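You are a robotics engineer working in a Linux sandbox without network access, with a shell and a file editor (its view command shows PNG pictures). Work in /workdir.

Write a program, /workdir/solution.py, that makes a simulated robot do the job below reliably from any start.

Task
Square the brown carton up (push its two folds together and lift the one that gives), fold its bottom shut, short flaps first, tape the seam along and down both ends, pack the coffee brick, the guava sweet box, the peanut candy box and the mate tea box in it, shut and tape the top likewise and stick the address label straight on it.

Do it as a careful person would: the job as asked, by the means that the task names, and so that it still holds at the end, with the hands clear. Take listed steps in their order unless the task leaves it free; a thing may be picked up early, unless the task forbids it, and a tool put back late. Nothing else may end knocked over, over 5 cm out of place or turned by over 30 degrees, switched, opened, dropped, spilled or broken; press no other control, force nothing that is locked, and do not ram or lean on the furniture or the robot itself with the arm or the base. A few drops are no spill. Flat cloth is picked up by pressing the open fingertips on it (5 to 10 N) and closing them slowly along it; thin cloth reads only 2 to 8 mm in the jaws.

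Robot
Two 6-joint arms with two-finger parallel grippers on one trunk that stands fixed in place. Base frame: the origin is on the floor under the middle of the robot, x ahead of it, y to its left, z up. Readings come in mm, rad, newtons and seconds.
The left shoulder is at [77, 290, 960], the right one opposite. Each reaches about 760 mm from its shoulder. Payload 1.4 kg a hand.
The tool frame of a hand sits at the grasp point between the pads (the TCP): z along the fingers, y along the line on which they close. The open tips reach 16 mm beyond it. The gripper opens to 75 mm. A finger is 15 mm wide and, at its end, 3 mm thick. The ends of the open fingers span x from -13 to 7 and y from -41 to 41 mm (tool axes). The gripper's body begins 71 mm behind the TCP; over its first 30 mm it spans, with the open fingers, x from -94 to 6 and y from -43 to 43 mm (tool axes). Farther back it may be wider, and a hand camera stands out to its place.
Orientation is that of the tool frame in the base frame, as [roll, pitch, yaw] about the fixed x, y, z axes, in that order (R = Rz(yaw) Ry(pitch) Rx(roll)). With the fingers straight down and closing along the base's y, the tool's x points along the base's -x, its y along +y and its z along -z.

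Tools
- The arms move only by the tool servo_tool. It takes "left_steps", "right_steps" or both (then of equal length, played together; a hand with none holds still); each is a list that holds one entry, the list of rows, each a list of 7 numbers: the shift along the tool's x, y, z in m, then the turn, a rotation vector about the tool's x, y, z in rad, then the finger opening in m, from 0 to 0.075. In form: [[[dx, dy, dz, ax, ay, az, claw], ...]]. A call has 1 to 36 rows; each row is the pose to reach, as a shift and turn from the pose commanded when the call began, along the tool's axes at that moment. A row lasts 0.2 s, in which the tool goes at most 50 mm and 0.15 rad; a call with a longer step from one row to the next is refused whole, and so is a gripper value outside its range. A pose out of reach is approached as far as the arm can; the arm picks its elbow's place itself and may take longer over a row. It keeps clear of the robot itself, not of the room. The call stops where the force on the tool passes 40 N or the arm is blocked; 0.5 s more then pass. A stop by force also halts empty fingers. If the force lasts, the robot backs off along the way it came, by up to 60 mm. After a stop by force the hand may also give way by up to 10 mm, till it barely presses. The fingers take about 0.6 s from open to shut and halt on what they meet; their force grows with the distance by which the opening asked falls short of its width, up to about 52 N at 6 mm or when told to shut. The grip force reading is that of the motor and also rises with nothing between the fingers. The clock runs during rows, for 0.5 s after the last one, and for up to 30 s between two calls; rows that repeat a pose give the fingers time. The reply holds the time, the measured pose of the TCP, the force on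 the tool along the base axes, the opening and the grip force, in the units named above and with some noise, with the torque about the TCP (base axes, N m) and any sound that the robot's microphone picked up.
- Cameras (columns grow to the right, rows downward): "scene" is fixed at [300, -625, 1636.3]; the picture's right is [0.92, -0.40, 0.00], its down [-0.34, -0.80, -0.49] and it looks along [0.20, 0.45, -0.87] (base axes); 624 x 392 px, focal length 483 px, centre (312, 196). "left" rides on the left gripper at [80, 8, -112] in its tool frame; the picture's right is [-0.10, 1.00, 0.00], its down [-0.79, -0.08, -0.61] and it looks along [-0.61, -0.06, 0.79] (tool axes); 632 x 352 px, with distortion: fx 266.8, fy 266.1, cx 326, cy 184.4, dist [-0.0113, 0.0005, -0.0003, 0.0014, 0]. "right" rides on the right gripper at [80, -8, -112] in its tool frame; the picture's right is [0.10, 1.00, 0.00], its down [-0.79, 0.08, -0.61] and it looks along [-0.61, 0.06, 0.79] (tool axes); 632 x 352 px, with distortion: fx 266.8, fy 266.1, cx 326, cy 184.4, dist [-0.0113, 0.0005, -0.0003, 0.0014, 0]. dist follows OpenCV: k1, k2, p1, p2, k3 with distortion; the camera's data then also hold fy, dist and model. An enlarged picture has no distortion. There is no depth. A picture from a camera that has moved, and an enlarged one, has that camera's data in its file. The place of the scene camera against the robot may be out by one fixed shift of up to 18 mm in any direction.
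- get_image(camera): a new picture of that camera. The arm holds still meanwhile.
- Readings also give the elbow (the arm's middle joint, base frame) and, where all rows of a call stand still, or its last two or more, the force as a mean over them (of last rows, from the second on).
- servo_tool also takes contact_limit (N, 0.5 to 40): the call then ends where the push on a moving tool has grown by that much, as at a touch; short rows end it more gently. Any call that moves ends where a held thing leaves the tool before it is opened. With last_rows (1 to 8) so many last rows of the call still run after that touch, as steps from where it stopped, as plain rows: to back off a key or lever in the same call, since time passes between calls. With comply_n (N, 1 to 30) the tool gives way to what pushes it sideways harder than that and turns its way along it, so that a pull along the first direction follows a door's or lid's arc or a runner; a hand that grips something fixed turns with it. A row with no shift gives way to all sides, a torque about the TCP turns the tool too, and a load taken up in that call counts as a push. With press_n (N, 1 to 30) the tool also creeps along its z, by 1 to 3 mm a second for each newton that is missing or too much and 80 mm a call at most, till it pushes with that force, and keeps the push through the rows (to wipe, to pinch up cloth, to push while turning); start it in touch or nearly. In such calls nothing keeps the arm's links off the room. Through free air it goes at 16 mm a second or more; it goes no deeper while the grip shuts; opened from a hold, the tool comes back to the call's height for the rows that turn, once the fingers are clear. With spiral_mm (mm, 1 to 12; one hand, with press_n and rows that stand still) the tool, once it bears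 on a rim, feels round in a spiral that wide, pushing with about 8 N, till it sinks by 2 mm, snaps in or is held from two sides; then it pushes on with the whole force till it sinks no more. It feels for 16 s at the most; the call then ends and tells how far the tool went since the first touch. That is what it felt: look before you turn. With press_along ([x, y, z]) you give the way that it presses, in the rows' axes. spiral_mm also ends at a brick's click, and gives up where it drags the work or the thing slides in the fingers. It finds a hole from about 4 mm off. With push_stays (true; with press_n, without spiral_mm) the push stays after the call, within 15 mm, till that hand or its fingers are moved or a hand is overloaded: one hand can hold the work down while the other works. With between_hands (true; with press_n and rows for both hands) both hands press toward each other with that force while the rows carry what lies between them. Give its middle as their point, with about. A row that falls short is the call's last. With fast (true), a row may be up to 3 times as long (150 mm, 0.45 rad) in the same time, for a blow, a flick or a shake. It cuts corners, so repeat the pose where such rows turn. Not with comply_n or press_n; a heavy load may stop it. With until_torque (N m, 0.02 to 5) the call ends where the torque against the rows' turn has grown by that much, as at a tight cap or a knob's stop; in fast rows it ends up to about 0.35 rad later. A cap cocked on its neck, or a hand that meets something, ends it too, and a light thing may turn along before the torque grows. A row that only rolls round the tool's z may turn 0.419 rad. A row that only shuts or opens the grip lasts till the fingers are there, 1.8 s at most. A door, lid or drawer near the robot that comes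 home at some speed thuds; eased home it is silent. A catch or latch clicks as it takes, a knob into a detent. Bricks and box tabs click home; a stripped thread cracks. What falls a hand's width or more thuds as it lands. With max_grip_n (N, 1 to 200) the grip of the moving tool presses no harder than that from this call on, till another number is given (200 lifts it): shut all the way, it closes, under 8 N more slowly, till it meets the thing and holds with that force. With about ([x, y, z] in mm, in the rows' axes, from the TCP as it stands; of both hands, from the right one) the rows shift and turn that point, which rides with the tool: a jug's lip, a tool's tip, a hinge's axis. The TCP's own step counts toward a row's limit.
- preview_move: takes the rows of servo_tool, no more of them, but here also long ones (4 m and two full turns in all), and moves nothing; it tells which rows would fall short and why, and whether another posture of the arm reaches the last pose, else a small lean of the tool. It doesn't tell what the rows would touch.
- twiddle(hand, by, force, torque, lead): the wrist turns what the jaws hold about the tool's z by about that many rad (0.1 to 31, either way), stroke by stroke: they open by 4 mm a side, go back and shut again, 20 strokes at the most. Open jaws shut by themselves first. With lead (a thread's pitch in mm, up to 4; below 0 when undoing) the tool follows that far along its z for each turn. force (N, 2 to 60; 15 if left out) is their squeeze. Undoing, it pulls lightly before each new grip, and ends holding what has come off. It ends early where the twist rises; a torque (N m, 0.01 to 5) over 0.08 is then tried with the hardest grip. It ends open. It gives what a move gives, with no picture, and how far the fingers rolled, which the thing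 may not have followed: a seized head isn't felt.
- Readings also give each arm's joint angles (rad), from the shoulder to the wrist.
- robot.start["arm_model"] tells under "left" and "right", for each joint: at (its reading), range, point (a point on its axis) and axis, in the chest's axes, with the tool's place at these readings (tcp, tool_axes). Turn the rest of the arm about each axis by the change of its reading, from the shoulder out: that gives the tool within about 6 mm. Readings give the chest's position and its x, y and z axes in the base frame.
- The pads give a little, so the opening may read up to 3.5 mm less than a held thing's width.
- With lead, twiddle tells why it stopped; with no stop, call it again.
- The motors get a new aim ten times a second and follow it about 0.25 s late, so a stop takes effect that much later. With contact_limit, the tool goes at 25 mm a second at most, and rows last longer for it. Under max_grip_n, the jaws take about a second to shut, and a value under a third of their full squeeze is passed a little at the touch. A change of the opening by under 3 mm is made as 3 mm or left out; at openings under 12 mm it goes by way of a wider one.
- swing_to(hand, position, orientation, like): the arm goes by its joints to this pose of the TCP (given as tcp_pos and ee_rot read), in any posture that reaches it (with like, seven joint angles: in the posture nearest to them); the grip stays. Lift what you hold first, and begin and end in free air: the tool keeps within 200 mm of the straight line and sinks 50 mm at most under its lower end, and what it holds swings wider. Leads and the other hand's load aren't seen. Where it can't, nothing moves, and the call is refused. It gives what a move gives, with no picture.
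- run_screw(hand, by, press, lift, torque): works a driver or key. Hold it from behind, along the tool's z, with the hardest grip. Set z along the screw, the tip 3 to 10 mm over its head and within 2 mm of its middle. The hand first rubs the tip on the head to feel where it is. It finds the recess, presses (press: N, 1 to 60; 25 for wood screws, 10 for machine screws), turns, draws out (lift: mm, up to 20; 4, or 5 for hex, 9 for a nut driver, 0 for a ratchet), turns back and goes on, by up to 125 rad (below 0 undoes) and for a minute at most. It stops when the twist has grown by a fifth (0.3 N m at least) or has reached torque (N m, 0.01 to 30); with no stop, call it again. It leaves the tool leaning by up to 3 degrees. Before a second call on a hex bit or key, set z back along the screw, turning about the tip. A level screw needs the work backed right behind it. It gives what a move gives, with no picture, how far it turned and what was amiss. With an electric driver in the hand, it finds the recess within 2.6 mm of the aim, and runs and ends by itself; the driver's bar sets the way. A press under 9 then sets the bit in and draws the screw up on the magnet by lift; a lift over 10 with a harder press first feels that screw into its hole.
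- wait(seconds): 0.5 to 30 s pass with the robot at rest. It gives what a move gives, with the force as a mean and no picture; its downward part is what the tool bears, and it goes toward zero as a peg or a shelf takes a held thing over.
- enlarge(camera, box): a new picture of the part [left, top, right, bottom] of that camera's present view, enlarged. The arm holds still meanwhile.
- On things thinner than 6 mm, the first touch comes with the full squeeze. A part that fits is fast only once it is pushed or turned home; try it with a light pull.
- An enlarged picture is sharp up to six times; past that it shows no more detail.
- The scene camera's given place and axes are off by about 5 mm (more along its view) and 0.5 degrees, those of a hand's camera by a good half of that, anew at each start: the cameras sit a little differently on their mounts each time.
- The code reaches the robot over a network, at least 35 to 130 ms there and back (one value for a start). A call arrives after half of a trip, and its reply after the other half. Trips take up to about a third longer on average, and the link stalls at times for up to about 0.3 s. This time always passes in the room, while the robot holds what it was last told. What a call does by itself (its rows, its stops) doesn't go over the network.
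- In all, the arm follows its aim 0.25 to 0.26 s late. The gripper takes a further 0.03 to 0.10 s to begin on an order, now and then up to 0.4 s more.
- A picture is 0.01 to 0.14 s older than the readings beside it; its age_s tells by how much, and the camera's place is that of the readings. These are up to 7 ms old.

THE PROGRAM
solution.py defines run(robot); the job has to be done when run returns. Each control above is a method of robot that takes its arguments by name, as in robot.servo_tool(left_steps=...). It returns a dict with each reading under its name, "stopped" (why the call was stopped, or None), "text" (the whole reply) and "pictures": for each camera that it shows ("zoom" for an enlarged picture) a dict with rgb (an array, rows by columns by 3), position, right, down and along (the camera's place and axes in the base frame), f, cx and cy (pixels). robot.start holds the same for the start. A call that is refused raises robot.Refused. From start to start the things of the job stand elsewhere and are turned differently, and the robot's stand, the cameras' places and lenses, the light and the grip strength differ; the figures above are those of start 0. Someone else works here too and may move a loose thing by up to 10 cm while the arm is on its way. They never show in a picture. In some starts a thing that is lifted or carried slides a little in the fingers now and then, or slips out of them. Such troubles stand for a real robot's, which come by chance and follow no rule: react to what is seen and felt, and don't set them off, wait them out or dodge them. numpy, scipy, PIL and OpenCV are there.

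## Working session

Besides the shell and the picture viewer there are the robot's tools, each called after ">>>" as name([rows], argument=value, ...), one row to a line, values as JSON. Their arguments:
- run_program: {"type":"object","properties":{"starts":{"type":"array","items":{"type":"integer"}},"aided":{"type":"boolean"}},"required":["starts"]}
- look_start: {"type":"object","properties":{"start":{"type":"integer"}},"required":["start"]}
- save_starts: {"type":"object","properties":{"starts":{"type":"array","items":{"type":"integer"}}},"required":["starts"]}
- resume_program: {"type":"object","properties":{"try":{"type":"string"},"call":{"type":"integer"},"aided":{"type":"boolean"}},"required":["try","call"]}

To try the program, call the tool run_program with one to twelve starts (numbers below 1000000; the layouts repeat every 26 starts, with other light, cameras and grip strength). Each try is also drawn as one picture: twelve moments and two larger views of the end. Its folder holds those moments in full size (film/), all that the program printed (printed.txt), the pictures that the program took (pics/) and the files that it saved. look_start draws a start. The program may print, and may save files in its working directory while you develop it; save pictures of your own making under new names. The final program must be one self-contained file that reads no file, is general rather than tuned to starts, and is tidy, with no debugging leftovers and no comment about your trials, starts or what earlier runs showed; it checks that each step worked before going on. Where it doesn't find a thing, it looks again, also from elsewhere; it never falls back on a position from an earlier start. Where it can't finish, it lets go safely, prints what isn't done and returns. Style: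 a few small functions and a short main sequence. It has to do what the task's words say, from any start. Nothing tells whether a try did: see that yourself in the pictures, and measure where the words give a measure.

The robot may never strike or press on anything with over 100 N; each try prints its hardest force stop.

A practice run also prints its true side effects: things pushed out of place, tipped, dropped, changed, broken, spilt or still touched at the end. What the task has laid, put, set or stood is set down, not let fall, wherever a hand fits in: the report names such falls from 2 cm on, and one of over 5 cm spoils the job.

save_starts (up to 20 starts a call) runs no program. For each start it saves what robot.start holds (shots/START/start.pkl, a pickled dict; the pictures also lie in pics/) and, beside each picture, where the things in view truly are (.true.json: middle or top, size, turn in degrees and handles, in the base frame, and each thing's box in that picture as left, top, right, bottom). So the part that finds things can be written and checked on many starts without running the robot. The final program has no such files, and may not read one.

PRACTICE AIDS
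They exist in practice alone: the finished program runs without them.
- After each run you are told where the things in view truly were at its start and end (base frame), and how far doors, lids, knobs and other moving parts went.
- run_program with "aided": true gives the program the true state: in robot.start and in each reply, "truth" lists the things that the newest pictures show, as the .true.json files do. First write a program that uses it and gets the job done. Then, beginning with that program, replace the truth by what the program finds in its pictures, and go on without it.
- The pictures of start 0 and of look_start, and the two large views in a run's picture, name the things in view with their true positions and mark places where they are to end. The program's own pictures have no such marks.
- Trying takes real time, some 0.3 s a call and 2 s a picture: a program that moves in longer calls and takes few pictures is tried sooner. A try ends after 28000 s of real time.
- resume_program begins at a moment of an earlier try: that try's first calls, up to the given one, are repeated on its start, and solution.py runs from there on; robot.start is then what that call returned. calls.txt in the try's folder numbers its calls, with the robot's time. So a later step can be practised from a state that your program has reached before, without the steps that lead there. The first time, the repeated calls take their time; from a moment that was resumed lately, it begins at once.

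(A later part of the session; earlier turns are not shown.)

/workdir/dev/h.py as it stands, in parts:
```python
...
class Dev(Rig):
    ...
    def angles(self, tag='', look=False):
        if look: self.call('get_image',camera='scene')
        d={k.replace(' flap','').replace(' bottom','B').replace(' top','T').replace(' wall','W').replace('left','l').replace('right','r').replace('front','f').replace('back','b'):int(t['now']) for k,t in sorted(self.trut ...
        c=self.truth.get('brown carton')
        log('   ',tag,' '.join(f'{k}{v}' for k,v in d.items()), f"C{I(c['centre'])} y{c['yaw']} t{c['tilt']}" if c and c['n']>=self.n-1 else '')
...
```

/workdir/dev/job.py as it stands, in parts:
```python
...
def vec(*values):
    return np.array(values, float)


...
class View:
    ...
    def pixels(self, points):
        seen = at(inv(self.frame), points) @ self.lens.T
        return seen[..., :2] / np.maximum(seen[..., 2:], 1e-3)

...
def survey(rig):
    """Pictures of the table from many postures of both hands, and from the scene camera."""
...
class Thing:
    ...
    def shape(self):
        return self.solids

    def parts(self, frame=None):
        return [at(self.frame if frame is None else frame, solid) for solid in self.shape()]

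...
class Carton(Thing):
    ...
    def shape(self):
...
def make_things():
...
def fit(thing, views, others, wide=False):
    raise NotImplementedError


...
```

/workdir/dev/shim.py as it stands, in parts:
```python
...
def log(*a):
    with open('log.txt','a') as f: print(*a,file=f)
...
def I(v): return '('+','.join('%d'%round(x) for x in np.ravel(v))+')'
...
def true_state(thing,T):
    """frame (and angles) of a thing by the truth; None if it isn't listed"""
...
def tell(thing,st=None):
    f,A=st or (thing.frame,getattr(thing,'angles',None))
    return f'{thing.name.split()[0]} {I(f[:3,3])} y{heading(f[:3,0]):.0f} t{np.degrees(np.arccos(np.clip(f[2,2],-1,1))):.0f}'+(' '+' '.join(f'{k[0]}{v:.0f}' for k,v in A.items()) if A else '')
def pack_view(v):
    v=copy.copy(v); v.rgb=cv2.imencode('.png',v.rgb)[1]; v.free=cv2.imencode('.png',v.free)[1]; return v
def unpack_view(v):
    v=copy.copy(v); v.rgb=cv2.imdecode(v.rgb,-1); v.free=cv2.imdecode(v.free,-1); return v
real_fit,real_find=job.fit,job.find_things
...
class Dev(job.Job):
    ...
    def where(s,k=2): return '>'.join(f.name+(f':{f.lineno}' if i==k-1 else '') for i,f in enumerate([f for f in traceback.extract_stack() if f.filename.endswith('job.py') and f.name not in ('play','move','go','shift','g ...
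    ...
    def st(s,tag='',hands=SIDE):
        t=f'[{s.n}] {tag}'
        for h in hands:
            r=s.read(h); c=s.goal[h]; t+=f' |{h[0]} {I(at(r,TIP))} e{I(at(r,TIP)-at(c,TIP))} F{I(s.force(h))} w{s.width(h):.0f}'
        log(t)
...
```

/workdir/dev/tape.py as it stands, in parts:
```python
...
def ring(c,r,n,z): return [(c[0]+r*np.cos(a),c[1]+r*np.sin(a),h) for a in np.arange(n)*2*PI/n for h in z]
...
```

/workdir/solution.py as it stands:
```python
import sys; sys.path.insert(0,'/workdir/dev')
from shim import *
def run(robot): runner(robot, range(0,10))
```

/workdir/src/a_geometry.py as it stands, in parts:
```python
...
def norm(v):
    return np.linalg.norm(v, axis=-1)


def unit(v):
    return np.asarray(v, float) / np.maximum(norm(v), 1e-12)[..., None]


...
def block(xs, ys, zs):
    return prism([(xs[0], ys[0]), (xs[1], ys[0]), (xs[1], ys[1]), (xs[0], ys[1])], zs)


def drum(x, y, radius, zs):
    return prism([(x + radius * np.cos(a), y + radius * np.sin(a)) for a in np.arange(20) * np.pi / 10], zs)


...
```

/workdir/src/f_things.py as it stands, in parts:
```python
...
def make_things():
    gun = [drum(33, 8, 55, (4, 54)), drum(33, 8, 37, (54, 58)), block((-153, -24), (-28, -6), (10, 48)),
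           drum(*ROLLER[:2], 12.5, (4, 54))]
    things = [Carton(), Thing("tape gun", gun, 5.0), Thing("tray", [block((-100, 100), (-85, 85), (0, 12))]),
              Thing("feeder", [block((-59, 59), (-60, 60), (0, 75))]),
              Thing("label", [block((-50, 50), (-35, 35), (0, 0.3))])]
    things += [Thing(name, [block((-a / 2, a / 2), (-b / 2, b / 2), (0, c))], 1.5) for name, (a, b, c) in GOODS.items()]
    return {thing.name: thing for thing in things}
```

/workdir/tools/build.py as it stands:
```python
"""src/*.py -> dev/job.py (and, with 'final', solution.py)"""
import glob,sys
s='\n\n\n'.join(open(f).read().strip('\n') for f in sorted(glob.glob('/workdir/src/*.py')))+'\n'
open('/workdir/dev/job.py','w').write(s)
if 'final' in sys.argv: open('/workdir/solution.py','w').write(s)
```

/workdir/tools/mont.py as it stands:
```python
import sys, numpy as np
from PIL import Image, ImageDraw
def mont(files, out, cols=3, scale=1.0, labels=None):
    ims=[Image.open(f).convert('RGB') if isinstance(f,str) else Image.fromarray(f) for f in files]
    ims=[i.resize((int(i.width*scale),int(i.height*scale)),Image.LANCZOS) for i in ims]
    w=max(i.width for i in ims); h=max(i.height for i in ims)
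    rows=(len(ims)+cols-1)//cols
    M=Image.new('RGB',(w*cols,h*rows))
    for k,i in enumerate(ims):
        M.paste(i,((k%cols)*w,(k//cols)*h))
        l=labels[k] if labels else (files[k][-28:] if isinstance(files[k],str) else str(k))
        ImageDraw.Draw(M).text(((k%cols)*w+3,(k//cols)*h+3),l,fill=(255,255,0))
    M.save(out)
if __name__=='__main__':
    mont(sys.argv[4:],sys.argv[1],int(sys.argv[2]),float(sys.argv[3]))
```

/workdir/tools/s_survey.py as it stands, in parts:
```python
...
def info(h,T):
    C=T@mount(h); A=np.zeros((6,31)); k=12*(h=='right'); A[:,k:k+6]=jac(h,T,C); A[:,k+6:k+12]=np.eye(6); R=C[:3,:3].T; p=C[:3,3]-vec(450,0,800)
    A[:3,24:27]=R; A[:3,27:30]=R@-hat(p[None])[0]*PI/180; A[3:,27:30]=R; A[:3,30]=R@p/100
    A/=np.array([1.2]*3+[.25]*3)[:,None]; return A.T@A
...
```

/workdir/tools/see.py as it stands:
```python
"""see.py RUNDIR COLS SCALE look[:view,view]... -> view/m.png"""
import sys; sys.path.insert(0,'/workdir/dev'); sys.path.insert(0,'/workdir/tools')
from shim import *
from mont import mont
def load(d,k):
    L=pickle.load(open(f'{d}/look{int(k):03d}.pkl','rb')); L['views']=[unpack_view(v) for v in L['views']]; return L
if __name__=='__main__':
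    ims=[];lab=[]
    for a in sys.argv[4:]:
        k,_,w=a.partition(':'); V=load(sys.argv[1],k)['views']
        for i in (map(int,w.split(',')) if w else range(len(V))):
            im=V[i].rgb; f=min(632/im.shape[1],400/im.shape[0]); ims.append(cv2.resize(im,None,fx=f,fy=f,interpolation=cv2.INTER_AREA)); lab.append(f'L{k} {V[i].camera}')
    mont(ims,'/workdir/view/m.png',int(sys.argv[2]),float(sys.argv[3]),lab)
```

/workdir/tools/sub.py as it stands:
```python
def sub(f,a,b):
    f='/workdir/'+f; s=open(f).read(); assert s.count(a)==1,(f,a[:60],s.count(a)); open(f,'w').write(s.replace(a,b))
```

View /workdir/view/m.png

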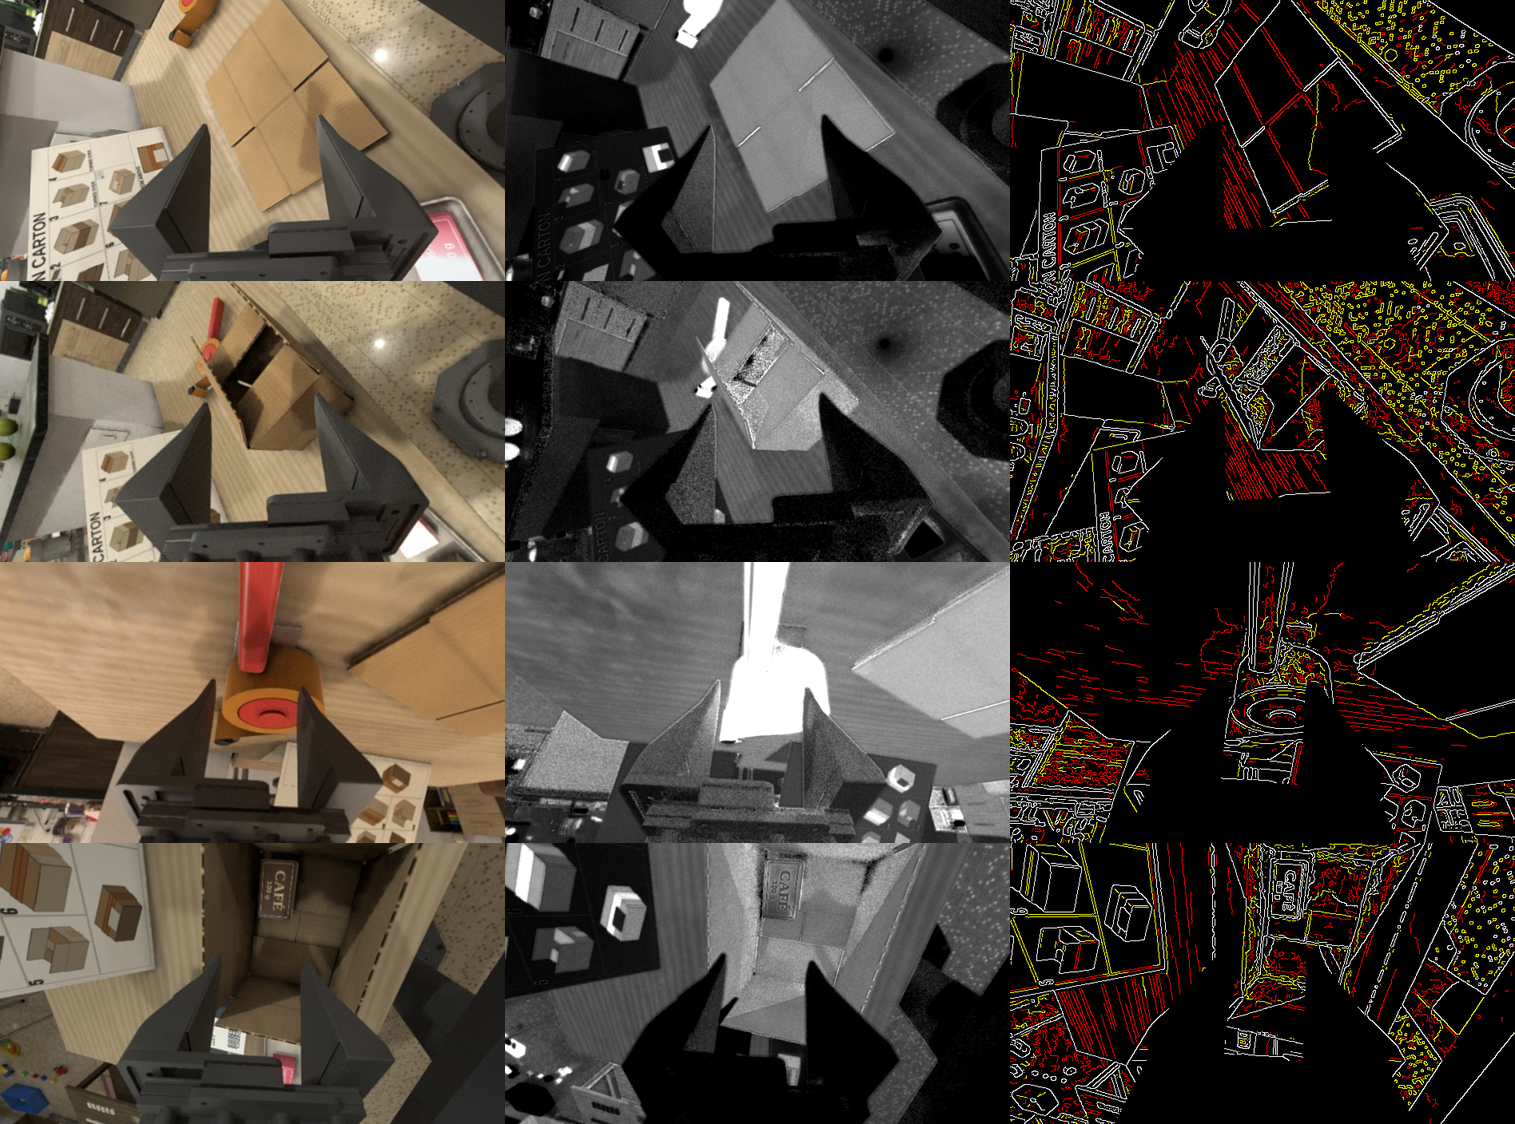

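```bash
cd /workdir; cat > src/g_find.py <<'E'
# ---------------------------------------------------------------- finding things

BINS = 12  # directions of edges
SCALES = (12, 6, 3)  # by how many mm an edge may lie off, from the coarse search to the fine one
TONES = np.array([[1 / 3, 1 / 3, 1 / 3], [1, -1, 0], [0, 1, -1]], np.float32)  # light, red, yellow


def tones(rgb):
    return 100 * np.log(rgb + np.float32(20)) @ TONES.T


def blurred(image, sigma):
    return cv2.GaussianBlur(image, (0, 0), sigma)


def edge_maps(image):
    """For each direction, how clearly (0 to 1) an edge runs through each pixel."""
    image = blurred(image * np.float32([1, 2.5, 2.5]), 0.8)
    across, down = (cv2.Sobel(image, -1, *order, scale=1 / 8) for order in ((1, 0), (0, 1)))
    v, u = np.mgrid[-7:8, -7:8]
    for angle in np.arange(BINS) * np.pi / BINS:
        c, s = float(np.cos(angle)), float(np.sin(angle))
        line = np.exp(-((u * c + v * s) / 5) ** 2 - ((v * c - u * s) / 0.7) ** 2)
        slope = cv2.filter2D(c * down - s * across, -1, line / line.sum())
        yield cv2.transform(slope * slope, np.ones((1, 3)))


class Mesh:
    """Points on the edges and faces of some solids, as weights of their corners."""

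    def __init__(self, solids, step):
        corners = np.vstack([np.vstack(solid) for solid in solids])
        weights, edges, quads, self.faces, self.firsts, first = np.eye(len(corners)), [], [], [], [], 0
        for number, solid in enumerate(solids):
            low, high = first + np.arange(2 * len(solid[0])).reshape(2, -1)
            first = high[-1] + 1
            sides = [(low[i - 1], low[i], high[i - 1], high[i]) for i in range(len(low))]
            edges += [pair for a, b, c, d in sides for pair in ((a, b), (c, d), (a, c))[:3 if len(low) == 4 else 2]]
            self.firsts.append(len(self.faces))
            for face in [[side] for side in sides] + [[(ring[i], ring[i + 1], ring[-1 - i], ring[-2 - i])
                                                       for i in range(len(low) // 2 - 1)] for ring in (low[::-1], high)]:
                quads += [(quad, len(self.faces), number) for quad in face]
                self.faces.append(face[0][:3])

        def shares(a, b, pitch):
            count = int(norm(corners[a] - corners[b]) / pitch + 0.7)
            return (np.arange(count) + 0.5) / max(count, 1)

        self.rim, self.along = np.swapaxes([(weights[[a, b]].T @ (1 - s, s), weights[b] - weights[a])
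                                            for a, b in edges for s in shares(a, b, step)], 0, 1)
        self.spots, self.face, self.solid = map(np.array, zip(*[
            (weights[[a, b, c, d]].T @ np.outer((1 - t, t), (1 - s, s)).ravel(), face, number)
            for (a, b, c, d), face, number in quads for s in shares(a, b, 1.5 * step) for t in shares(b, d, 1.5 * step)]))

    def planes(self, corners):
        a, b, c = corners[np.transpose(self.faces)]
        normals = unit(np.cross(b - a, c - a))
        return normals, (normals * a).sum(1)

    def unhidden(self, points, planes, eye):
        normals, offsets = planes
        start, end = (np.float32(place @ normals.T - offsets + 0.4) for place in (eye, points))
        share = start / (start - end + 1e-4)
        enters = np.maximum.reduceat(np.where(start > 0, np.where(end > 0, 2, share), 0), self.firsts, axis=1)
        leaves = np.minimum.reduceat(np.where((start <= 0) & (end > 0), share, 1), self.firsts, axis=1)
        return (enters >= leaves).all(1)
E
cat > tools/vis.py <<'E'
"""dataset helpers for the vision work"""
import sys,glob,warnings; sys.path.insert(0,'/workdir/tools')
from see import *
from copy import deepcopy
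def remake(t,st=None):
    n=make_things()[t.name]; n.frame=t.frame
    if t.name=='carton': n.angles=dict(t.angles); n.other_end=t.other_end
    if st:
        n.frame=st[0]
        if st[1]: n.angles.update(st[1])
    return n
def survey_of(d):
    s=d.split('_')[-1]; f=d+'/survey.pkl'
    if not os.path.exists(f): f=sorted(glob.glob(f'/workdir/runs/*_{s}/survey.pkl'))[-1]
    S=pickle.load(open(f,'rb')); S['views']=[unpack_view(v) for v in S['views']]; S['things']=T=make_things()
    for t in T.values(): st=true_state(t,S['truth']); t.frame=st and st[0]
    return S
def overlay(v,things,cols=((0,255,0),(255,0,255),(0,200,255)),crop=None,size=420):
    im=v.rgb.copy(); im[v.free==0]//=2; U=[]
    for t in things:
        m=Mesh(t.shape(),4 if t.name!='carton' else 7); C=np.vstack([np.vstack(p) for p in t.parts()]); P=m.rim@C; U.append(v.pixels(P[m.unhidden(P,m.planes(C),v.frame[:3,3])]))
    h,w=im.shape[:2]; lo,hi=np.zeros(2),vec(w,h)
    if crop is not None:
        u=np.vstack(U); u=u[((u>=0)&(u<(w,h))).all(1)]
        if len(u)>5: c=(u.min(0)+u.max(0))/2; r=max(np.ptp(u,axis=0)/(1.3,1))/2+crop; lo,hi=c-r*vec(1.3,1),c+r*vec(1.3,1)
    k=size/(hi-lo)[0]; im=cv2.warpAffine(im,np.array([[k,0,-k*lo[0]],[0,k,-k*lo[1]]]),(size,int((hi-lo)[1]*k)),flags=cv2.INTER_LINEAR)
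    for i,u in enumerate(U):
        for p in (u-lo)*k:
            if np.abs(p).max()<3000: cv2.circle(im,tuple(np.round(p).astype(int).tolist()),0,cols[i%len(cols)],-1)
    return im
def show(ims,cols,labels=None): mont(ims,'/workdir/view/m.png',cols,1,labels or ['']*len(ims))
E
python3 tools/build.py; cat > /tmp/c3.py <<'E'
import sys; sys.path.insert(0,'/workdir/tools')
from vis import *
ims=[]
for d,k,I_ in (('086_start16',1,(0,1)),('086_start16',2,(0,1)),('086_start10',16,(0,)),('086_start10',2,(0,)),('086_start10',40,(0,1)),('086_start10',20,(0,))):
    L=load('runs/'+d,k); t=remake(L['thing'],L['true']); T=[t]+[o for o in L['others'] if o.name in {'label':['feeder','tray'],'tape gun':[]}.get(t.name,['tray'])]
    ims+=[overlay(L['views'][i],T,crop=12) for i in I_ if i<len(L['views'])]
show(ims,3)
E
python3 /tmp/c3.py
```

```text
Traceback (most recent call last):
  File "/tmp/c3.py", line 2, in <module>
    from vis import *
  File "/workdir/tools/vis.py", line 3, in <module>
    from see import *
  File "/workdir/tools/see.py", line 3, in <module>
    from shim import *
  File "/workdir/dev/shim.py", line 40, in <module>
    real_fit,real_find=job.fit,job.find_things
                       ^^^^^^^
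AttributeError: module 'job' has no attribute 'fit'
```

View /workdir/view/m.png

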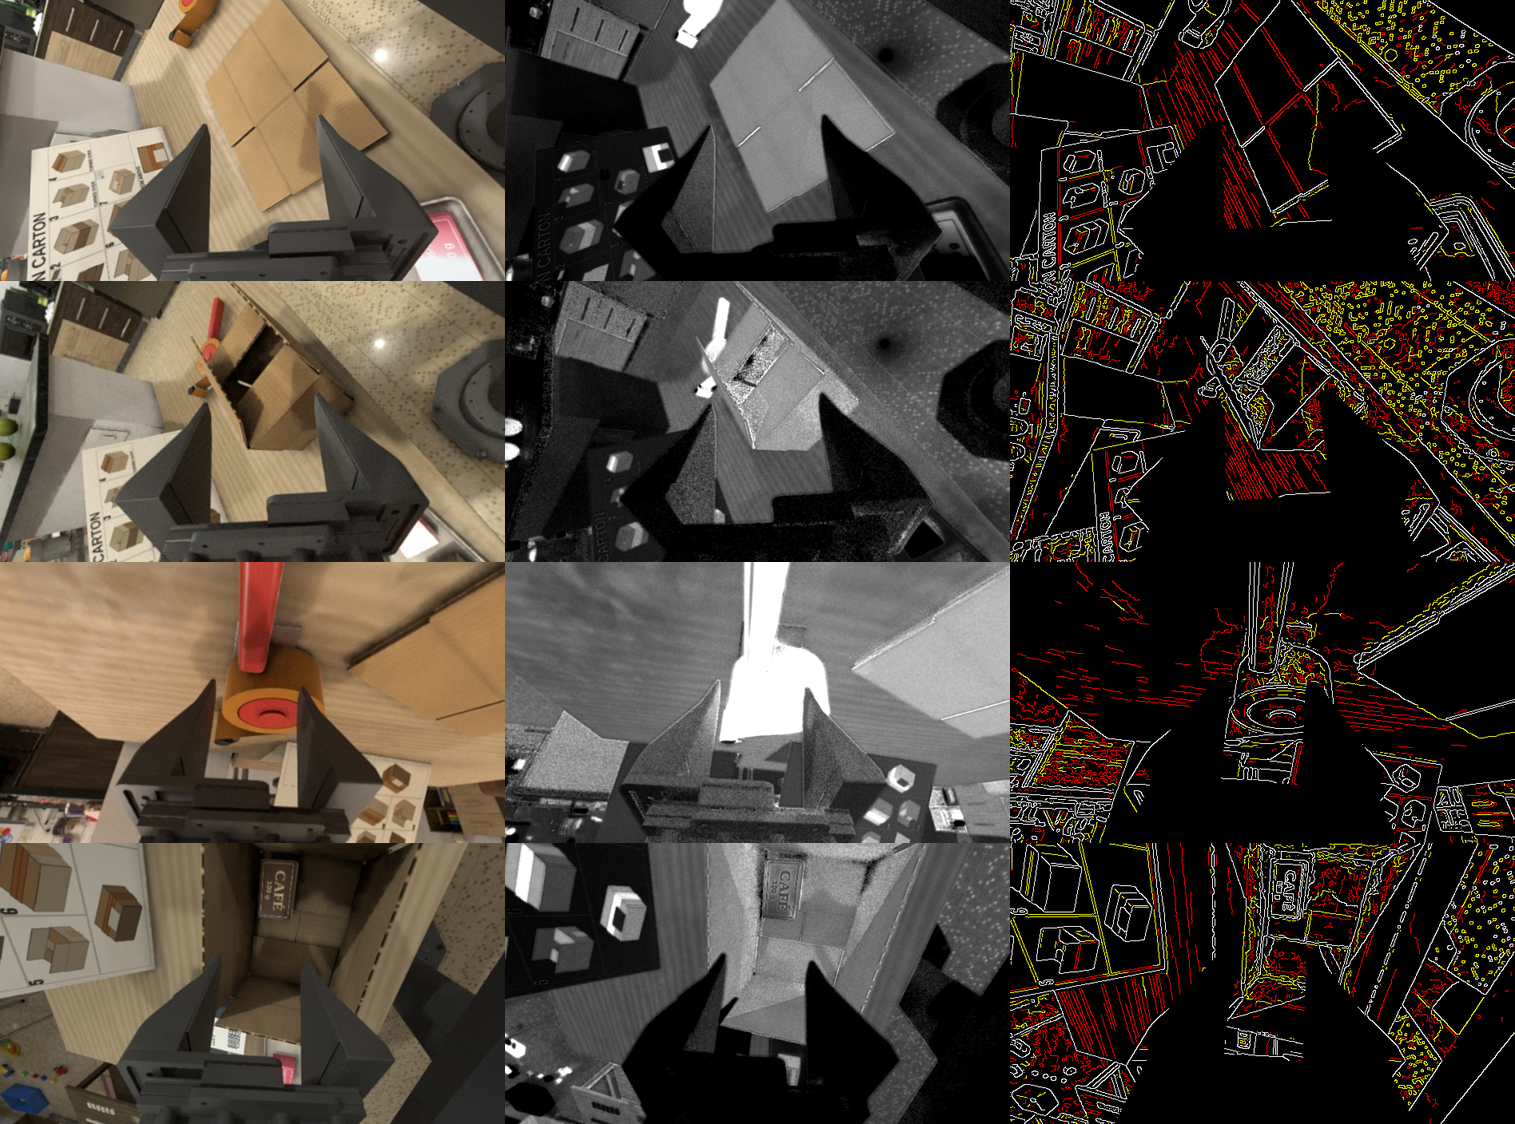

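```bash
cd /workdir; printf '\n\ndef fit(): pass\ndef find_things(): pass\n' >> src/g_find.py; python3 tools/build.py; rm -f view/m.png; python3 /tmp/c3.py
```

```text
(no output)
```

View /workdir/view/m.png

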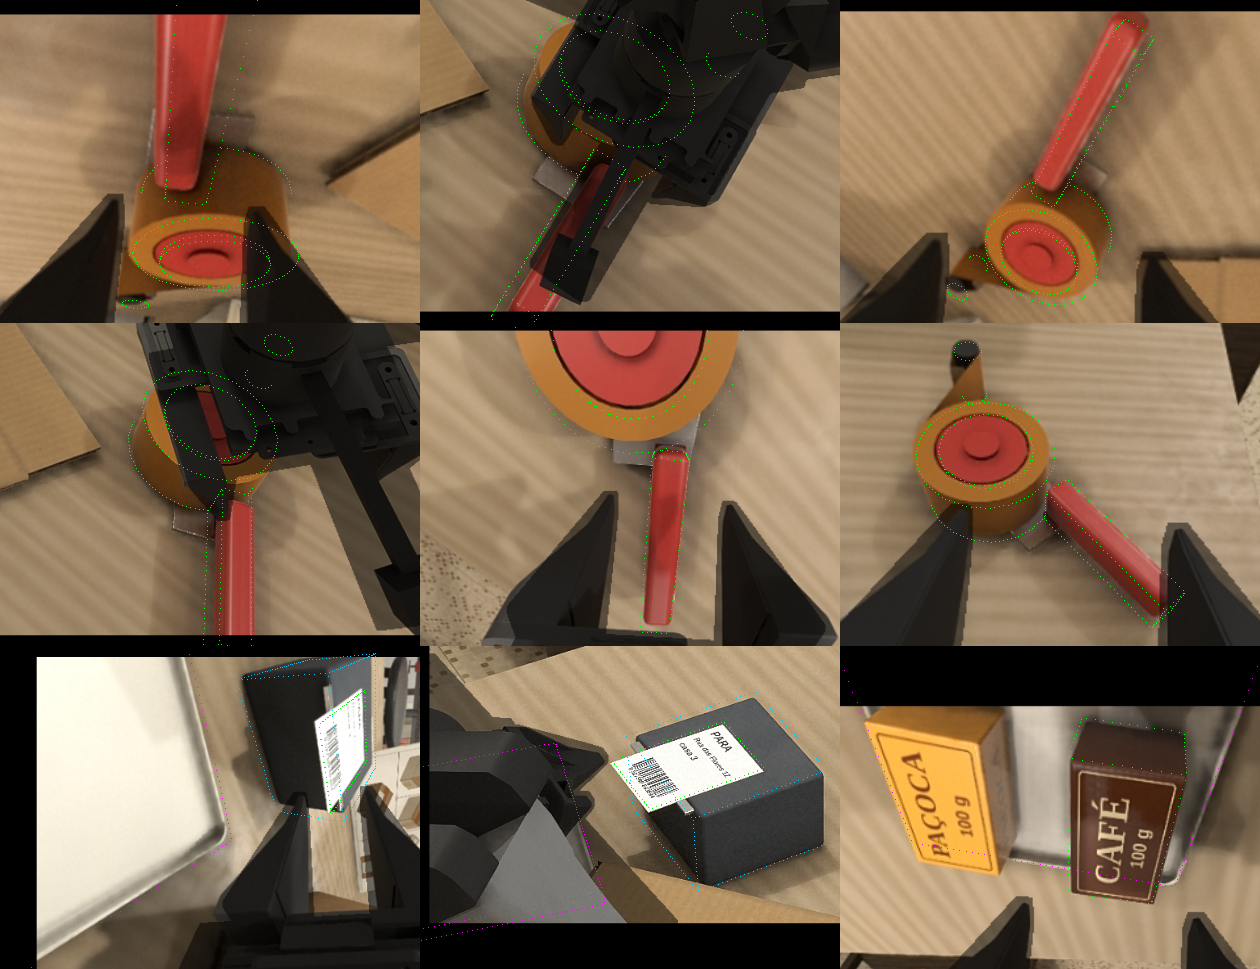

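```bash
cd /workdir; python3 - <<'E'
import sys; sys.path.insert(0,'tools')
from sub import sub
sub('src/f_things.py','drum(33, 8, 37, (54, 58)), block((-153, -24), (-28, -6), (10, 48)),','drum(33, 8, 37.5, (54, 55)), block((-152, -25), (-28, -6), (13, 45)),')
E
python3 tools/build.py; cat > /tmp/c4.py <<'E'
import sys; sys.path.insert(0,'/workdir/tools')
from vis import *
def tn(c): return 100*np.log(c+np.float32(6))@TONES.T
def samp(v,P):
    u=np.round(v.pixels(P)).astype(int); h,w=v.free.shape; ok=(u>=0).all(1)&(u[:,0]<w)&(u[:,1]<h); ok[ok]=v.free[u[ok,1],u[ok,0]]>0; u=u[ok]
    return tn(cv2.blur(v.rgb,(3,3))[u[:,1],u[:,0]]),ok
def corn(T): return np.vstack([np.vstack(p) for t in T for p in t.parts()])
def clear(T,P,eye): m=Mesh([p for t in T for p in t.parts()],60); return m.unhidden(P,m.planes(corn(T)),eye)
TAB=np.array([(x,y,740.) for x in range(345,690,15) for y in range(-700,250,15)])
A={}
for d in sorted(glob.glob('/workdir/runs/08[56]*')):
    S=survey_of(d); ref={c:np.median(np.vstack([samp(v,TAB)[0] for v in S['views'] if v.camera==c]),0) for c in ('scene','left','right')}
    sets=[(t,[o for o in S['things'].values() if o is not t],S['views'][1::3]) for t in S['things'].values()]
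    for f in sorted(glob.glob(d+'/look*.pkl')):
        L=load(d,f[-7:-4])
        if L['true']: sets.append((remake(L['thing'],L['true']),L['others'],L['views']))
    for t,O,V in sets:
        m=Mesh(t.shape(),8 if t.name!='carton' else 20); C=corn([t]); P=m.spots@C; pl=m.planes(C); N=pl[0][m.face]
        for v in V:
            e=v.frame[:3,3]; ok=m.unhidden(P,pl,e)&((unit(e-P)*N).sum(1)>.3); ok[ok]=clear(O,P[ok],e); c,k=samp(v,P[ok]); c=c-ref[v.camera]
            for s in set(m.solid) if t.name=='tape gun' else [None]:
                for up in (0,1):
                    w=((N[ok][k,2]>.7)==up)&((m.solid[ok][k]==s)|(s is None))
                    if w.sum()>3: A.setdefault((t.name[:5],s,up),[]).append(c[w][np.random.randint(w.sum(),size=10)])
            if t.name=='carton':
                c,_=samp(v,TAB[clear(O+[t],TAB,e)])
                if len(c)>50: A.setdefault(('table',None,1),[]).append((c-ref[v.camera])[np.random.randint(len(c),size=10)])
pickle.dump(A,open('/tmp/A.pkl','wb'))
for k in sorted(A,key=str): a=np.vstack(A[k]); print(k[0],k[1],'side top'.split()[k[2]],len(a)//10,*[n+I(np.percentile(x,(3,15,50,85,97))) for n,x in zip('LRYS',(*a.T,a[:,1]+a[:,2]))])
E
time python3 /tmp/c4.py
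```

```text
carto None side 324 L(-219,-118,-75,-35,-15) R(5,8,11,15,27) Y(6,11,15,21,34) S(12,19,27,35,58)
carto None top 467 L(-131,-50,-8,4,12) R(3,6,8,10,17) Y(7,10,12,14,21) S(12,17,20,23,36)
coffe None side 60 L(-152,-126,-93,-48,-5) R(-3,1,21,31,43) Y(-28,-10,-2,6,24) S(-13,-6,18,32,56)
coffe None top 67 L(-119,-71,-28,15,56) R(-11,-2,13,26,40) Y(-21,-13,1,11,35) S(-31,-13,14,35,72)
feede None side 82 L(-162,-146,-102,33,60) R(-17,-15,-11,-2,0) Y(-26,-23,-18,-4,1) S(-42,-38,-29,-7,1)
feede None top 75 L(-49,-38,-6,58,68) R(-18,-16,-14,-9,-3) Y(-28,-25,-22,-15,-4) S(-44,-42,-37,-25,-7)
guava None side 57 L(-147,-84,-37,-10,11) R(9,25,53,61,65) Y(-34,-33,-27,-19,-14) S(-13,4,24,31,42)
guava None top 77 L(-60,-20,21,41,65) R(-14,12,34,54,65) Y(-37,-34,-28,-23,-18) S(-43,-11,7,22,30)
label None top 90 L(17,38,55,67,72) R(-17,-15,-13,-12,-12) Y(-29,-25,-22,-20,-18) S(-44,-41,-35,-32,-30)
mate  None side 66 L(-111,-95,-67,-44,-15) R(-64,-61,-45,-20,-5) Y(-4,5,29,41,46) S(-28,-23,-19,-8,8)
mate  None top 79 L(-91,-31,-3,19,42) R(-73,-62,-44,-31,-15) Y(-12,6,20,39,50) S(-34,-29,-26,-21,-12)
peanu None side 72 L(-115,-79,-57,-31,-12) R(-24,13,24,29,31) Y(3,15,55,73,84) S(5,27,80,101,113)
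peanu None top 91 L(-70,-30,2,18,65) R(-13,9,19,26,30) Y(-22,21,53,78,101) S(-35,31,72,101,128)
table None top 574 L(-91,-24,2,16,24) R(-5,-2,0,2,9) Y(-7,-2,0,3,11) S(-11,-4,0,5,18)
tape  0 side 117 L(-127,-104,-84,-63,-41) R(3,23,29,33,41) Y(-4,20,49,61,70) S(2,47,80,93,104)
tape  0 top 131 L(-94,-44,-20,8,51) R(-12,10,24,30,69) Y(-20,-1,35,55,64) S(-32,15,61,85,98)
tape  1 top 123 L(-85,-53,-32,-1,40) R(10,36,67,85,91) Y(-21,-18,-12,-4,46) S(-11,25,59,79,92)
tape  2 side 71 L(-151,-124,-102,-70,-30) R(-6,38,74,84,91) Y(-15,-7,1,6,11) S(-18,31,76,87,94)
tape  2 top 119 L(-92,-64,-35,-15,3) R(26,48,68,84,93) Y(-19,-16,-12,-8,-2) S(15,33,56,75,87)
tape  3 side 126 L(-209,-109,-77,-52,-18) R(-9,7,28,32,34) Y(-17,4,48,64,69) S(-26,11,75,95,101)
tape  3 top 98 L(-143,-104,-80,-30,0) R(-15,-13,-9,-1,18) Y(-22,-21,-17,-3,14) S(-36,-34,-27,-4,31)
tray None side 55 L(-64,-40,-21,5,23) R(-11,-9,-6,-3,0) Y(-15,-12,-9,-5,-2) S(-25,-21,-15,-9,-2)
tray None top 78 L(-118,-74,-21,15,29) R(-23,-10,-6,8,25) Y(-18,-14,-10,4,29) S(-26,-22,-16,10,43)
real	0m42.629s
user	0m39.369s
sys	0m0.852s
```

```bash
cd /workdir; sed -i 's/copy\.copy(/copy(/g' dev/shim.py; cd tools; time python3 ev.py '086_start1[06]' 2>&1 | tail -25
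```

```text
cart:drag 7 med [6.1 0.4 0. ] p90 [6.8 0.9 0. ] q 0.36/0.38 0.7s
cart:fold_fl 13 med [2.2 0.3 2.6] p90 [6.  0.7 5.4] q 0.25/0.35 2.4s
cart:pack 7 med [3.4 0.2 2. ] p90 [6.4 0.5 2.5] q 0.25/0.30 1.5s
cart:reposit 2 med [4.4 0.6 1.9] p90 [6.2 0.7 2.1] q 0.35/0.35 2.5s
cart:set_upr 4 med [4.1 0.7 1. ] p90 [5.9 0.7 1.8] q 0.32/0.34 2.3s
cart:square_ 9 med [7.3 0.5 0. ] p90 [8.  0.8 6.8] q 0.36/0.39 1.4s
cart:tape 6 med [2.2 0.3 4. ] p90 [ 9.   0.6 36.1] q 0.28/0.31 1.9s
cart:turn_ov 2 med [5.  0.2 5.9] p90 [6.5 0.4 7.4] q 0.35/0.37 2.4s
good:bring_n 2 med [4.8 0.6 0. ] p90 [5.8 0.8 0. ] q 0.34/0.38 0.3s
good:pack 7 med [1.3 1.  0. ] p90 [6.1 1.1 0. ] q 0.29/0.36 0.3s
good:take 9 med [2.3 0.  0. ] p90 [6.  1.1 0. ] q 0.24/0.39 0.3s
labe:label_c 1 med [1.6 0.6 0. ] p90 [1.6 0.6 0. ] q 0.47/0.47 0.3s
labe:take 1 med [4.5 0.  0. ] p90 [4.5 0.  0. ] q 0.36/0.36 0.3s
tape:move_gu 4 med [3.8 1.1 0. ] p90 [6.4 2.1 0. ] q 0.33/0.36 0.6s
tape:take 7 med [5.4 0.8 0. ] p90 [6.4 1.2 0. ] q 0.31/0.38 0.5s
86:16:1 tape:take (7,1,0) q0.31 | 86:16:2 tape:move_gu (7,1,0) q0.37 | 86:16:4 cart:square_ (8,1,0) q0.42 | 86:16:6 cart:square_ (7,1,0) q0.40 | 86:16:7 cart:drag (8,1,0) q0.37 | 86:16:10 cart:square_ (9,0,0) q0.39 | 86:16:12 cart:square_ (7,1,0) q0.39 | 86:16:15 cart:square_ (8,0,10) q0.36 | 86:16:23 cart:tape (10,0,36) q0.28 | 86:16:25 cart:tape (8,0,36) q0.29 | 86:16:34 pean:take (9,0,0) q0.34
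real	0m53.679s
user	1m37.486s
sys	0m2.905s
```

```bash
cd /workdir; cd tools; python3 - <<'E'
from sub import sub
sub('tools/ev.py',"*J.fit.info,time.time()-t0\n","*J.fit.info,*(t.frame-L['real'].frame)[:2,3],time.time()-t0\n")
sub('tools/ev.py',"; G={}\n","""; G={}; R=[list(r) for r in R]; S={}
    for r in R: S.setdefault(r[0].split(':')[1],[]).append(r[-3:-1])
    S={k:np.median(v,0) for k,v in S.items()}; print(*[k+I(v) for k,v in S.items()])
    for r in R: r[3]=norm(r[-3:-1]-S[r[0].split(':')[1]])
""")
E
cat > one.py <<'E'
"""one.py case... : overlays (green found, magenta true)"""
from vis import *
import shim,job as J
ims=[];lab=[]
for n in sys.argv[1:]:
    n,_,w=n.partition('/'); L=case(n); t=L['prior']; p=tell(t); ok=shim.real_fit(t,L['views'],L['others']); print(n,ok,tell(t),'| true',L['real'] and tell(L['real']),'| was',p,'q%.2f'%J.fit.info[1])
    for i,v in enumerate(L['views']):
        if not w or str(i) in w: ims.append(overlay(v,[t]+([L['real']] if L['real'] and not os.environ.get('NT') else []),crop=15)); lab.append(n)
show(ims,3,lab)
E
python3 ev.py '08[56]*' 2>&1 | tail -25; python3 one.py 86:16:23 86:16:25
```

```text
10(-1,1) 3(-2,3) 5(-2,0) 6(-1,-3) 16(-2,-6) 18(-1,1)
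cart:drag 24 med [1.2 0.2 0. ] p90 [2.6 0.8 0. ] q 0.31/0.38 0.7s
cart:fold_fl 47 med [1.4 0.3 2.9] p90 [2.7 0.8 5.5] q 0.25/0.32 2.3s
cart:pack 18 med [1.4 0.2 2. ] p90 [1.9 0.7 2.3] q 0.23/0.30 1.5s
cart:reposit 6 med [1.  0.2 2. ] p90 [2.  0.6 2.1] q 0.31/0.34 2.4s
cart:set_upr 12 med [1.3 0.3 0.9] p90 [2.1 0.7 2. ] q 0.30/0.33 2.3s
cart:square_ 36 med [1.3 0.4 0. ] p90 [3.4 1.8 8. ] q 0.07/0.39 1.5s
cart:tape 31 med [1.8 0.3 4. ] p90 [ 3.6  0.7 36. ] q 0.26/0.32 1.9s
cart:turn_ov 5 med [1.2 0.5 6. ] p90 [2.1 0.8 7.4] q 0.34/0.35 2.2s
good:bring_n 4 med [1.4 0.6 0. ] p90 [2.9 1.6 0. ] q 0.34/0.37 0.3s
good:pack 18 med [1.4 0.7 0. ] p90 [3.  1.6 0. ] q 0.21/0.36 0.3s
good:recover 3 med [0.5 1.1 0. ] p90 [25.9  2.   0. ] q 0.09/0.40 0.3s
good:take 25 med [1.8 0.  0. ] p90 [3.3 1.1 0. ] q 0.11/0.37 0.3s
labe:label_c 4 med [0.7 0.7 0. ] p90 [0.8 1.  0. ] q 0.47/0.52 0.3s
labe:take 4 med [2.9 0.9 0. ] p90 [5.  1.5 0. ] q 0.36/0.38 0.3s
tape:move_gu 22 med [3.2 0.9 0. ] p90 [5.3 1.5 0. ] q 0.32/0.35 0.5s
tape:recover 1 med [0.8 0.7 0. ] p90 [0.8 0.7 0. ] q 0.38/0.38 0.4s
tape:take 37 med [4.2 1.  0. ] p90 [8.1 1.4 0. ] q 0.23/0.38 0.5s
85:3:7 cart:square_ (44,2,29) q0.16 | 85:3:9 cart:square_ (44,2,84) q0.17 | 85:5:13 cart:tape (2,0,48) q0.29 | 85:5:29 pean:recover (32,2,0) q0.09 | 85:5:31 mate:pack (9,8,0) q0.27 | 85:5:36 tape:take (8,1,0) q0.36 | 85:5:41 cart:tape (3,0,18) q0.34 | 85:6:13 tape:take (9,2,0) q0.28 | 85:6:18 cart:tape (1,1,34) q0.32 | 86:16:23 cart:tape (5,0,36) q0.28 | 86:16:25 cart:tape (2,0,36) q0.29 | 86:16:34 pean:take (10,0,0) q0.34 | 86:18:4 cart:square_ (23,27,0) q0.07 | 86:18:8 cart:square_ (2,32,0) q0.08 | 86:18:10 cart:square_ (4,10,0) q0.16 | 86:3:5 cart:square_ (0,0,14) q0.34 | 86:3:12 cart:fold_fl (1,1,14) q0.32 | 86:3:13 tape:take (8,1,0) q0.34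 | 86:3:20 tape:take (9,1,0) q0.38 | 86:3:22 cart:tape (2,0,37) q0.30 | 86:6:12 tape:take (11,1,0) q0.26 | 86:6:39 tape:take (8,0,0) q0.35
86:16:23 True carton (425,-219,866) y-48 t0 n90 r90 f54 l87 c87 | true carton (425,-208,866) y-48 t0 n90 r90 f90 l90 c89 | was carton (424,-208,866) y-48 t0 n90 r87 f90 l87 c89 q0.28
86:16:25 True carton (424,-207,866) y-46 t0 n88 r90 f54 l88 c89 | true carton (427,-199,866) y-46 t0 n90 r90 f90 l90 c89 | was carton (417,-200,866) y-48 t0 n90 r90 f90 l90 c89 q0.29
```

```bash
cd /workdir/tools; NT=1 python3 one.py 86:16:25 85:5:13 85:6:18/1 86:6:12/0 86:3:20/0 86:16:34/0 | cut -c1-120 | tail -5
```

```text
85:5:13 True carton (432,-238,866) y-47 t0 n90 r90 f42 l88 c87 | true carton (433,-240,866) y-47 t0 n90 r90 f90 l90 c87 
85:6:18 True carton (449,-211,866) y-34 t0 n90 r88 f56 l90 c89 | true carton (450,-208,866) y-35 t0 n90 r90 f90 l90 c89 
86:6:12 True tape (469,-657,740) y16 t0 | true tape (459,-658,740) y15 t0 | was tape (459,-658,740) y15 t0 q0.26
86:3:20 True tape (548,-529,740) y46 t0 | true tape (542,-537,740) y45 t0 | was tape (542,-537,740) y45 t0 q0.38
86:16:34 True peanut (476,104,744) y-91 t0 | true peanut (469,109,744) y-91 t0 | was peanut (469,109,744) y-91 t0 q0.34
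```

View /workdir/view/m.png

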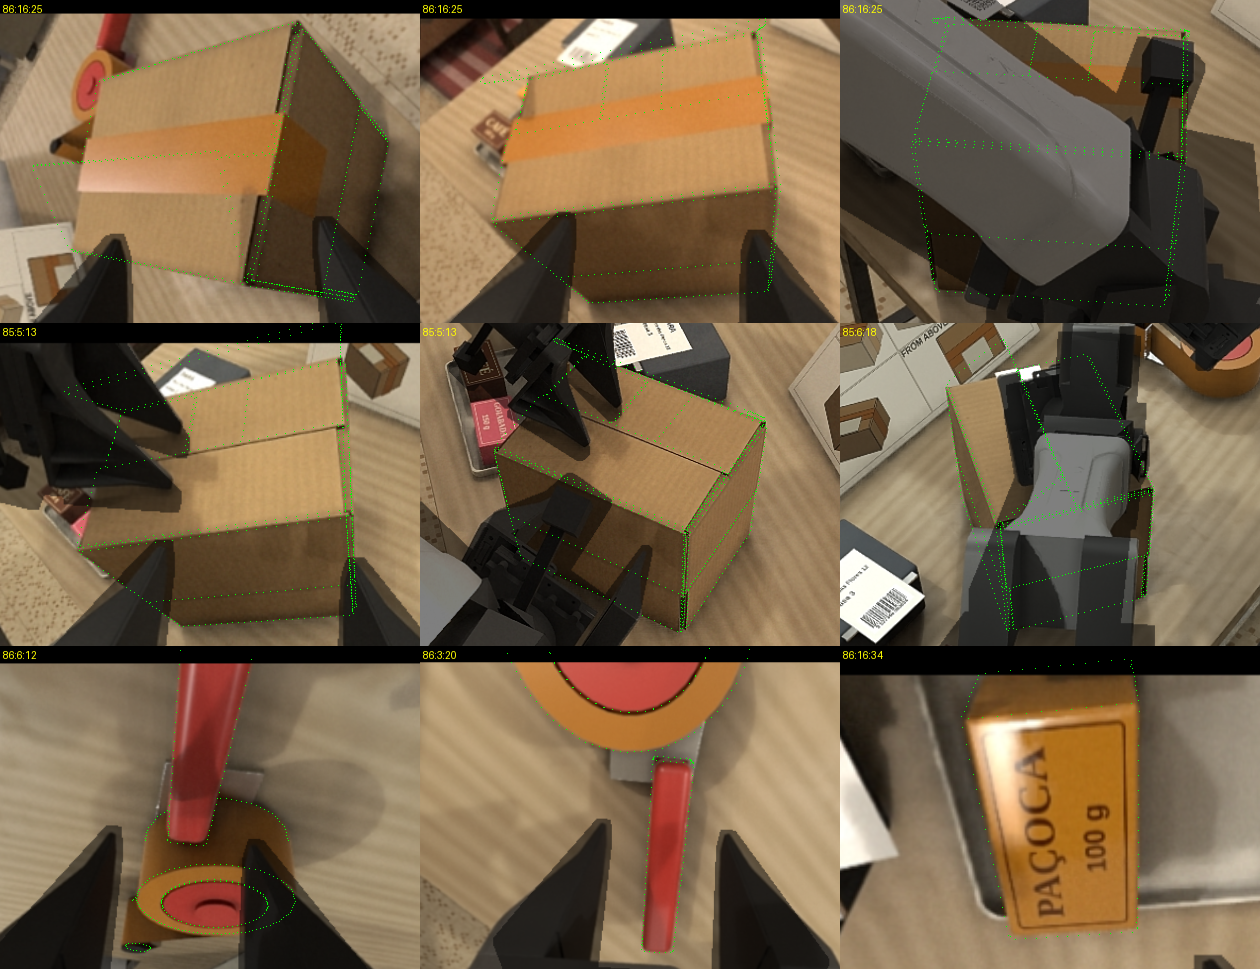

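```bash
cd /workdir; sed -n '/^def calibrate/,$p' src/e_calibrate.py; grep -n '^def \|^class ' src/e_calibrate.py
```

```text
def calibrate(rig, views):
    """Finds the joints' zero errors and the cameras' true places from what the pictures have in common."""
    def frames_for(values):
        for hand, part in zip(SIDE, values[:30].reshape(2, 15)):
            rig.zero[hand], rig.mount[hand] = np.radians(part[:6]), pose(part[6:9], spun(np.radians(part[9:12])))
            middle = pose((400, 200 * SIDE[hand], 850), DOWN)
            rig.base[hand] += middle[:3, 3] + part[12:] - rig.tool_at(hand, ik(hand, middle))[:3, 3]
        rig.mount["scene"] = pose(values[30:33], spun(np.radians(values[33:36])))
        frames = np.array([rig.camera_pose(view) for view in views])
        frames[:, :3, 3] += values[36:].reshape(-1, 6)[:, :3]
        frames[:, :3, :3] = Rotation.from_rotvec(values[36:].reshape(-1, 6)[:, 3:], degrees=True).as_matrix() @ frames[:, :3, :3]
        return frames

    spread = np.concatenate([ARM_SPREAD, ARM_SPREAD, SCENE_SPREAD,
                             *(VIEW_SPREAD * (1 if view.camera in SIDE else 0.01) for view in views)])
    values, found = np.zeros(len(spread)), [features(view) for view in views]
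    for slack, scales in ((0.2, (0.1, 0.05, 0.03, 0.02, 0.01, 0.005, 0.003)), (0.006, (0.005, 0.003, 0.002, 0.002, 0.002))):
        frames = frames_for(values)
        seen = sightings(found, frames, slack)
        if len(seen[0]) < 200:
            raise Trouble("the pictures have too little in common to calibrate the arms")
        nudged = [frames_for(values + 0.1 * step) for step in np.eye(len(values))[:36]]
        slopes = [np.concatenate([(*(b - a)[:3, 3], *np.degrees(rotvec(b @ inv(a)))) for a, b in zip(frames, other)])
                  for other in nudged]
        slopes = np.hstack([np.transpose(slopes) / 0.1, np.eye(6 * len(views))])
        for scale in scales:
            matrix, gradient, agreeing = bundle(frames_for(values), seen, scale)
            values -= np.linalg.solve(slopes.T @ matrix @ slopes + np.diag(spread ** -2), slopes.T @ gradient + values / spread ** 2)
    for view, frame in zip(views, frames_for(values)):
        view.frame = frame
    for hand in SIDE:
        rig.goal[hand] = rig.tool_at(hand, rig.aimed[hand])
    return values, agreeing
15:def parked(hand):
19:def survey(rig):
36:def features(view):
44:def matches(first, second, frames, slack):
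66:def sightings(found, frames, slack):
79:def summed(index, values, count):
85:def bundle(frames, seen, scale):
111:def calibrate(rig, views):
```

```bash
cd /workdir; sed -n '66,109p' src/e_calibrate.py
```

```text
def sightings(found, frames, slack):
    """For each sighting of a point that three pictures or more show: the picture, the point and the ray."""
    counts = [len(rays) for rays, _ in found]
    first = np.cumsum([0] + counts)
    pairs = np.hstack([matches(found[a], found[b], frames[[a, b]], slack) + first[[a, b], None]
                       for a in range(len(found)) for b in range(a)])
    point = connected_components(coo_matrix((np.ones(pairs.shape[1]), pairs), (first[-1], first[-1])), False)[1]
    picture = np.repeat(np.arange(len(found)), counts)
    pictures = np.bincount(np.unique([point, picture], axis=1)[0])
    good = ((pictures >= 3) & (pictures >= 0.9 * np.bincount(point)))[point]
    return picture[good], np.unique(point[good], return_inverse=True)[1], np.vstack([rays for rays, _ in found])[good]


def summed(index, values, count):
    total = np.zeros((count, *values.shape[1:]))
    np.add.at(total, index, values)
    return total


def bundle(frames, seen, scale):
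    """The normal equations for small shifts and turns of all cameras, with the points eliminated."""
    picture, point, rays = seen
    count, points = len(frames), point.max() + 1
    eyes, rays = frames[picture, :3, 3], np.einsum("nij,nj->ni", frames[picture, :3, :3], rays)
    across = np.eye(3) - rays[:, :, None] * rays[:, None]
    trust, far = np.ones(len(rays)), np.full(len(rays), 500.0)
    for _ in range(5):
        pull = (across + 1e-7 * np.eye(3)) * (trust / far ** 2)[:, None, None]
        places = np.linalg.solve(summed(point, pull, points), summed(point, pull @ (eyes + far[:, None] * rays)[..., None], points))
        way = places[point, :, 0] - eyes
        far, error = np.maximum(norm(way), 50), unit(way) - rays
        trust = 1 / (1 + (norm(error) / scale) ** 2) / 0.002 ** 2
    way = unit(way)
    by_point = (np.eye(3) - way[:, :, None] * way[:, None]) / far[:, None, None]
    by_camera = np.concatenate([-by_point, np.radians(np.cross(np.eye(3), way[:, None]))], axis=2)
    on_point, on_camera = (part.transpose(0, 2, 1) * trust[:, None, None] for part in (by_point, by_camera))
    cover = np.linalg.inv(summed(point, on_point @ by_point, points) + 1e-9 * np.eye(3))
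    mixed = summed(point * count + picture, on_camera @ by_point, points * count).reshape(points, 6 * count, 3)
    taken = (mixed @ cover).transpose(1, 0, 2).reshape(6 * count, -1)
    matrix = block_diag(*summed(picture, on_camera @ by_camera, count)) - taken @ mixed.transpose(0, 2, 1).reshape(-1, 6 * count)
    gradient = summed(picture, on_camera @ error[..., None], count).ravel()
    gradient -= taken @ summed(point, on_point @ error[..., None], points).ravel()
    return matrix, gradient, np.bincount(picture, norm(error) < 0.004, count)
```

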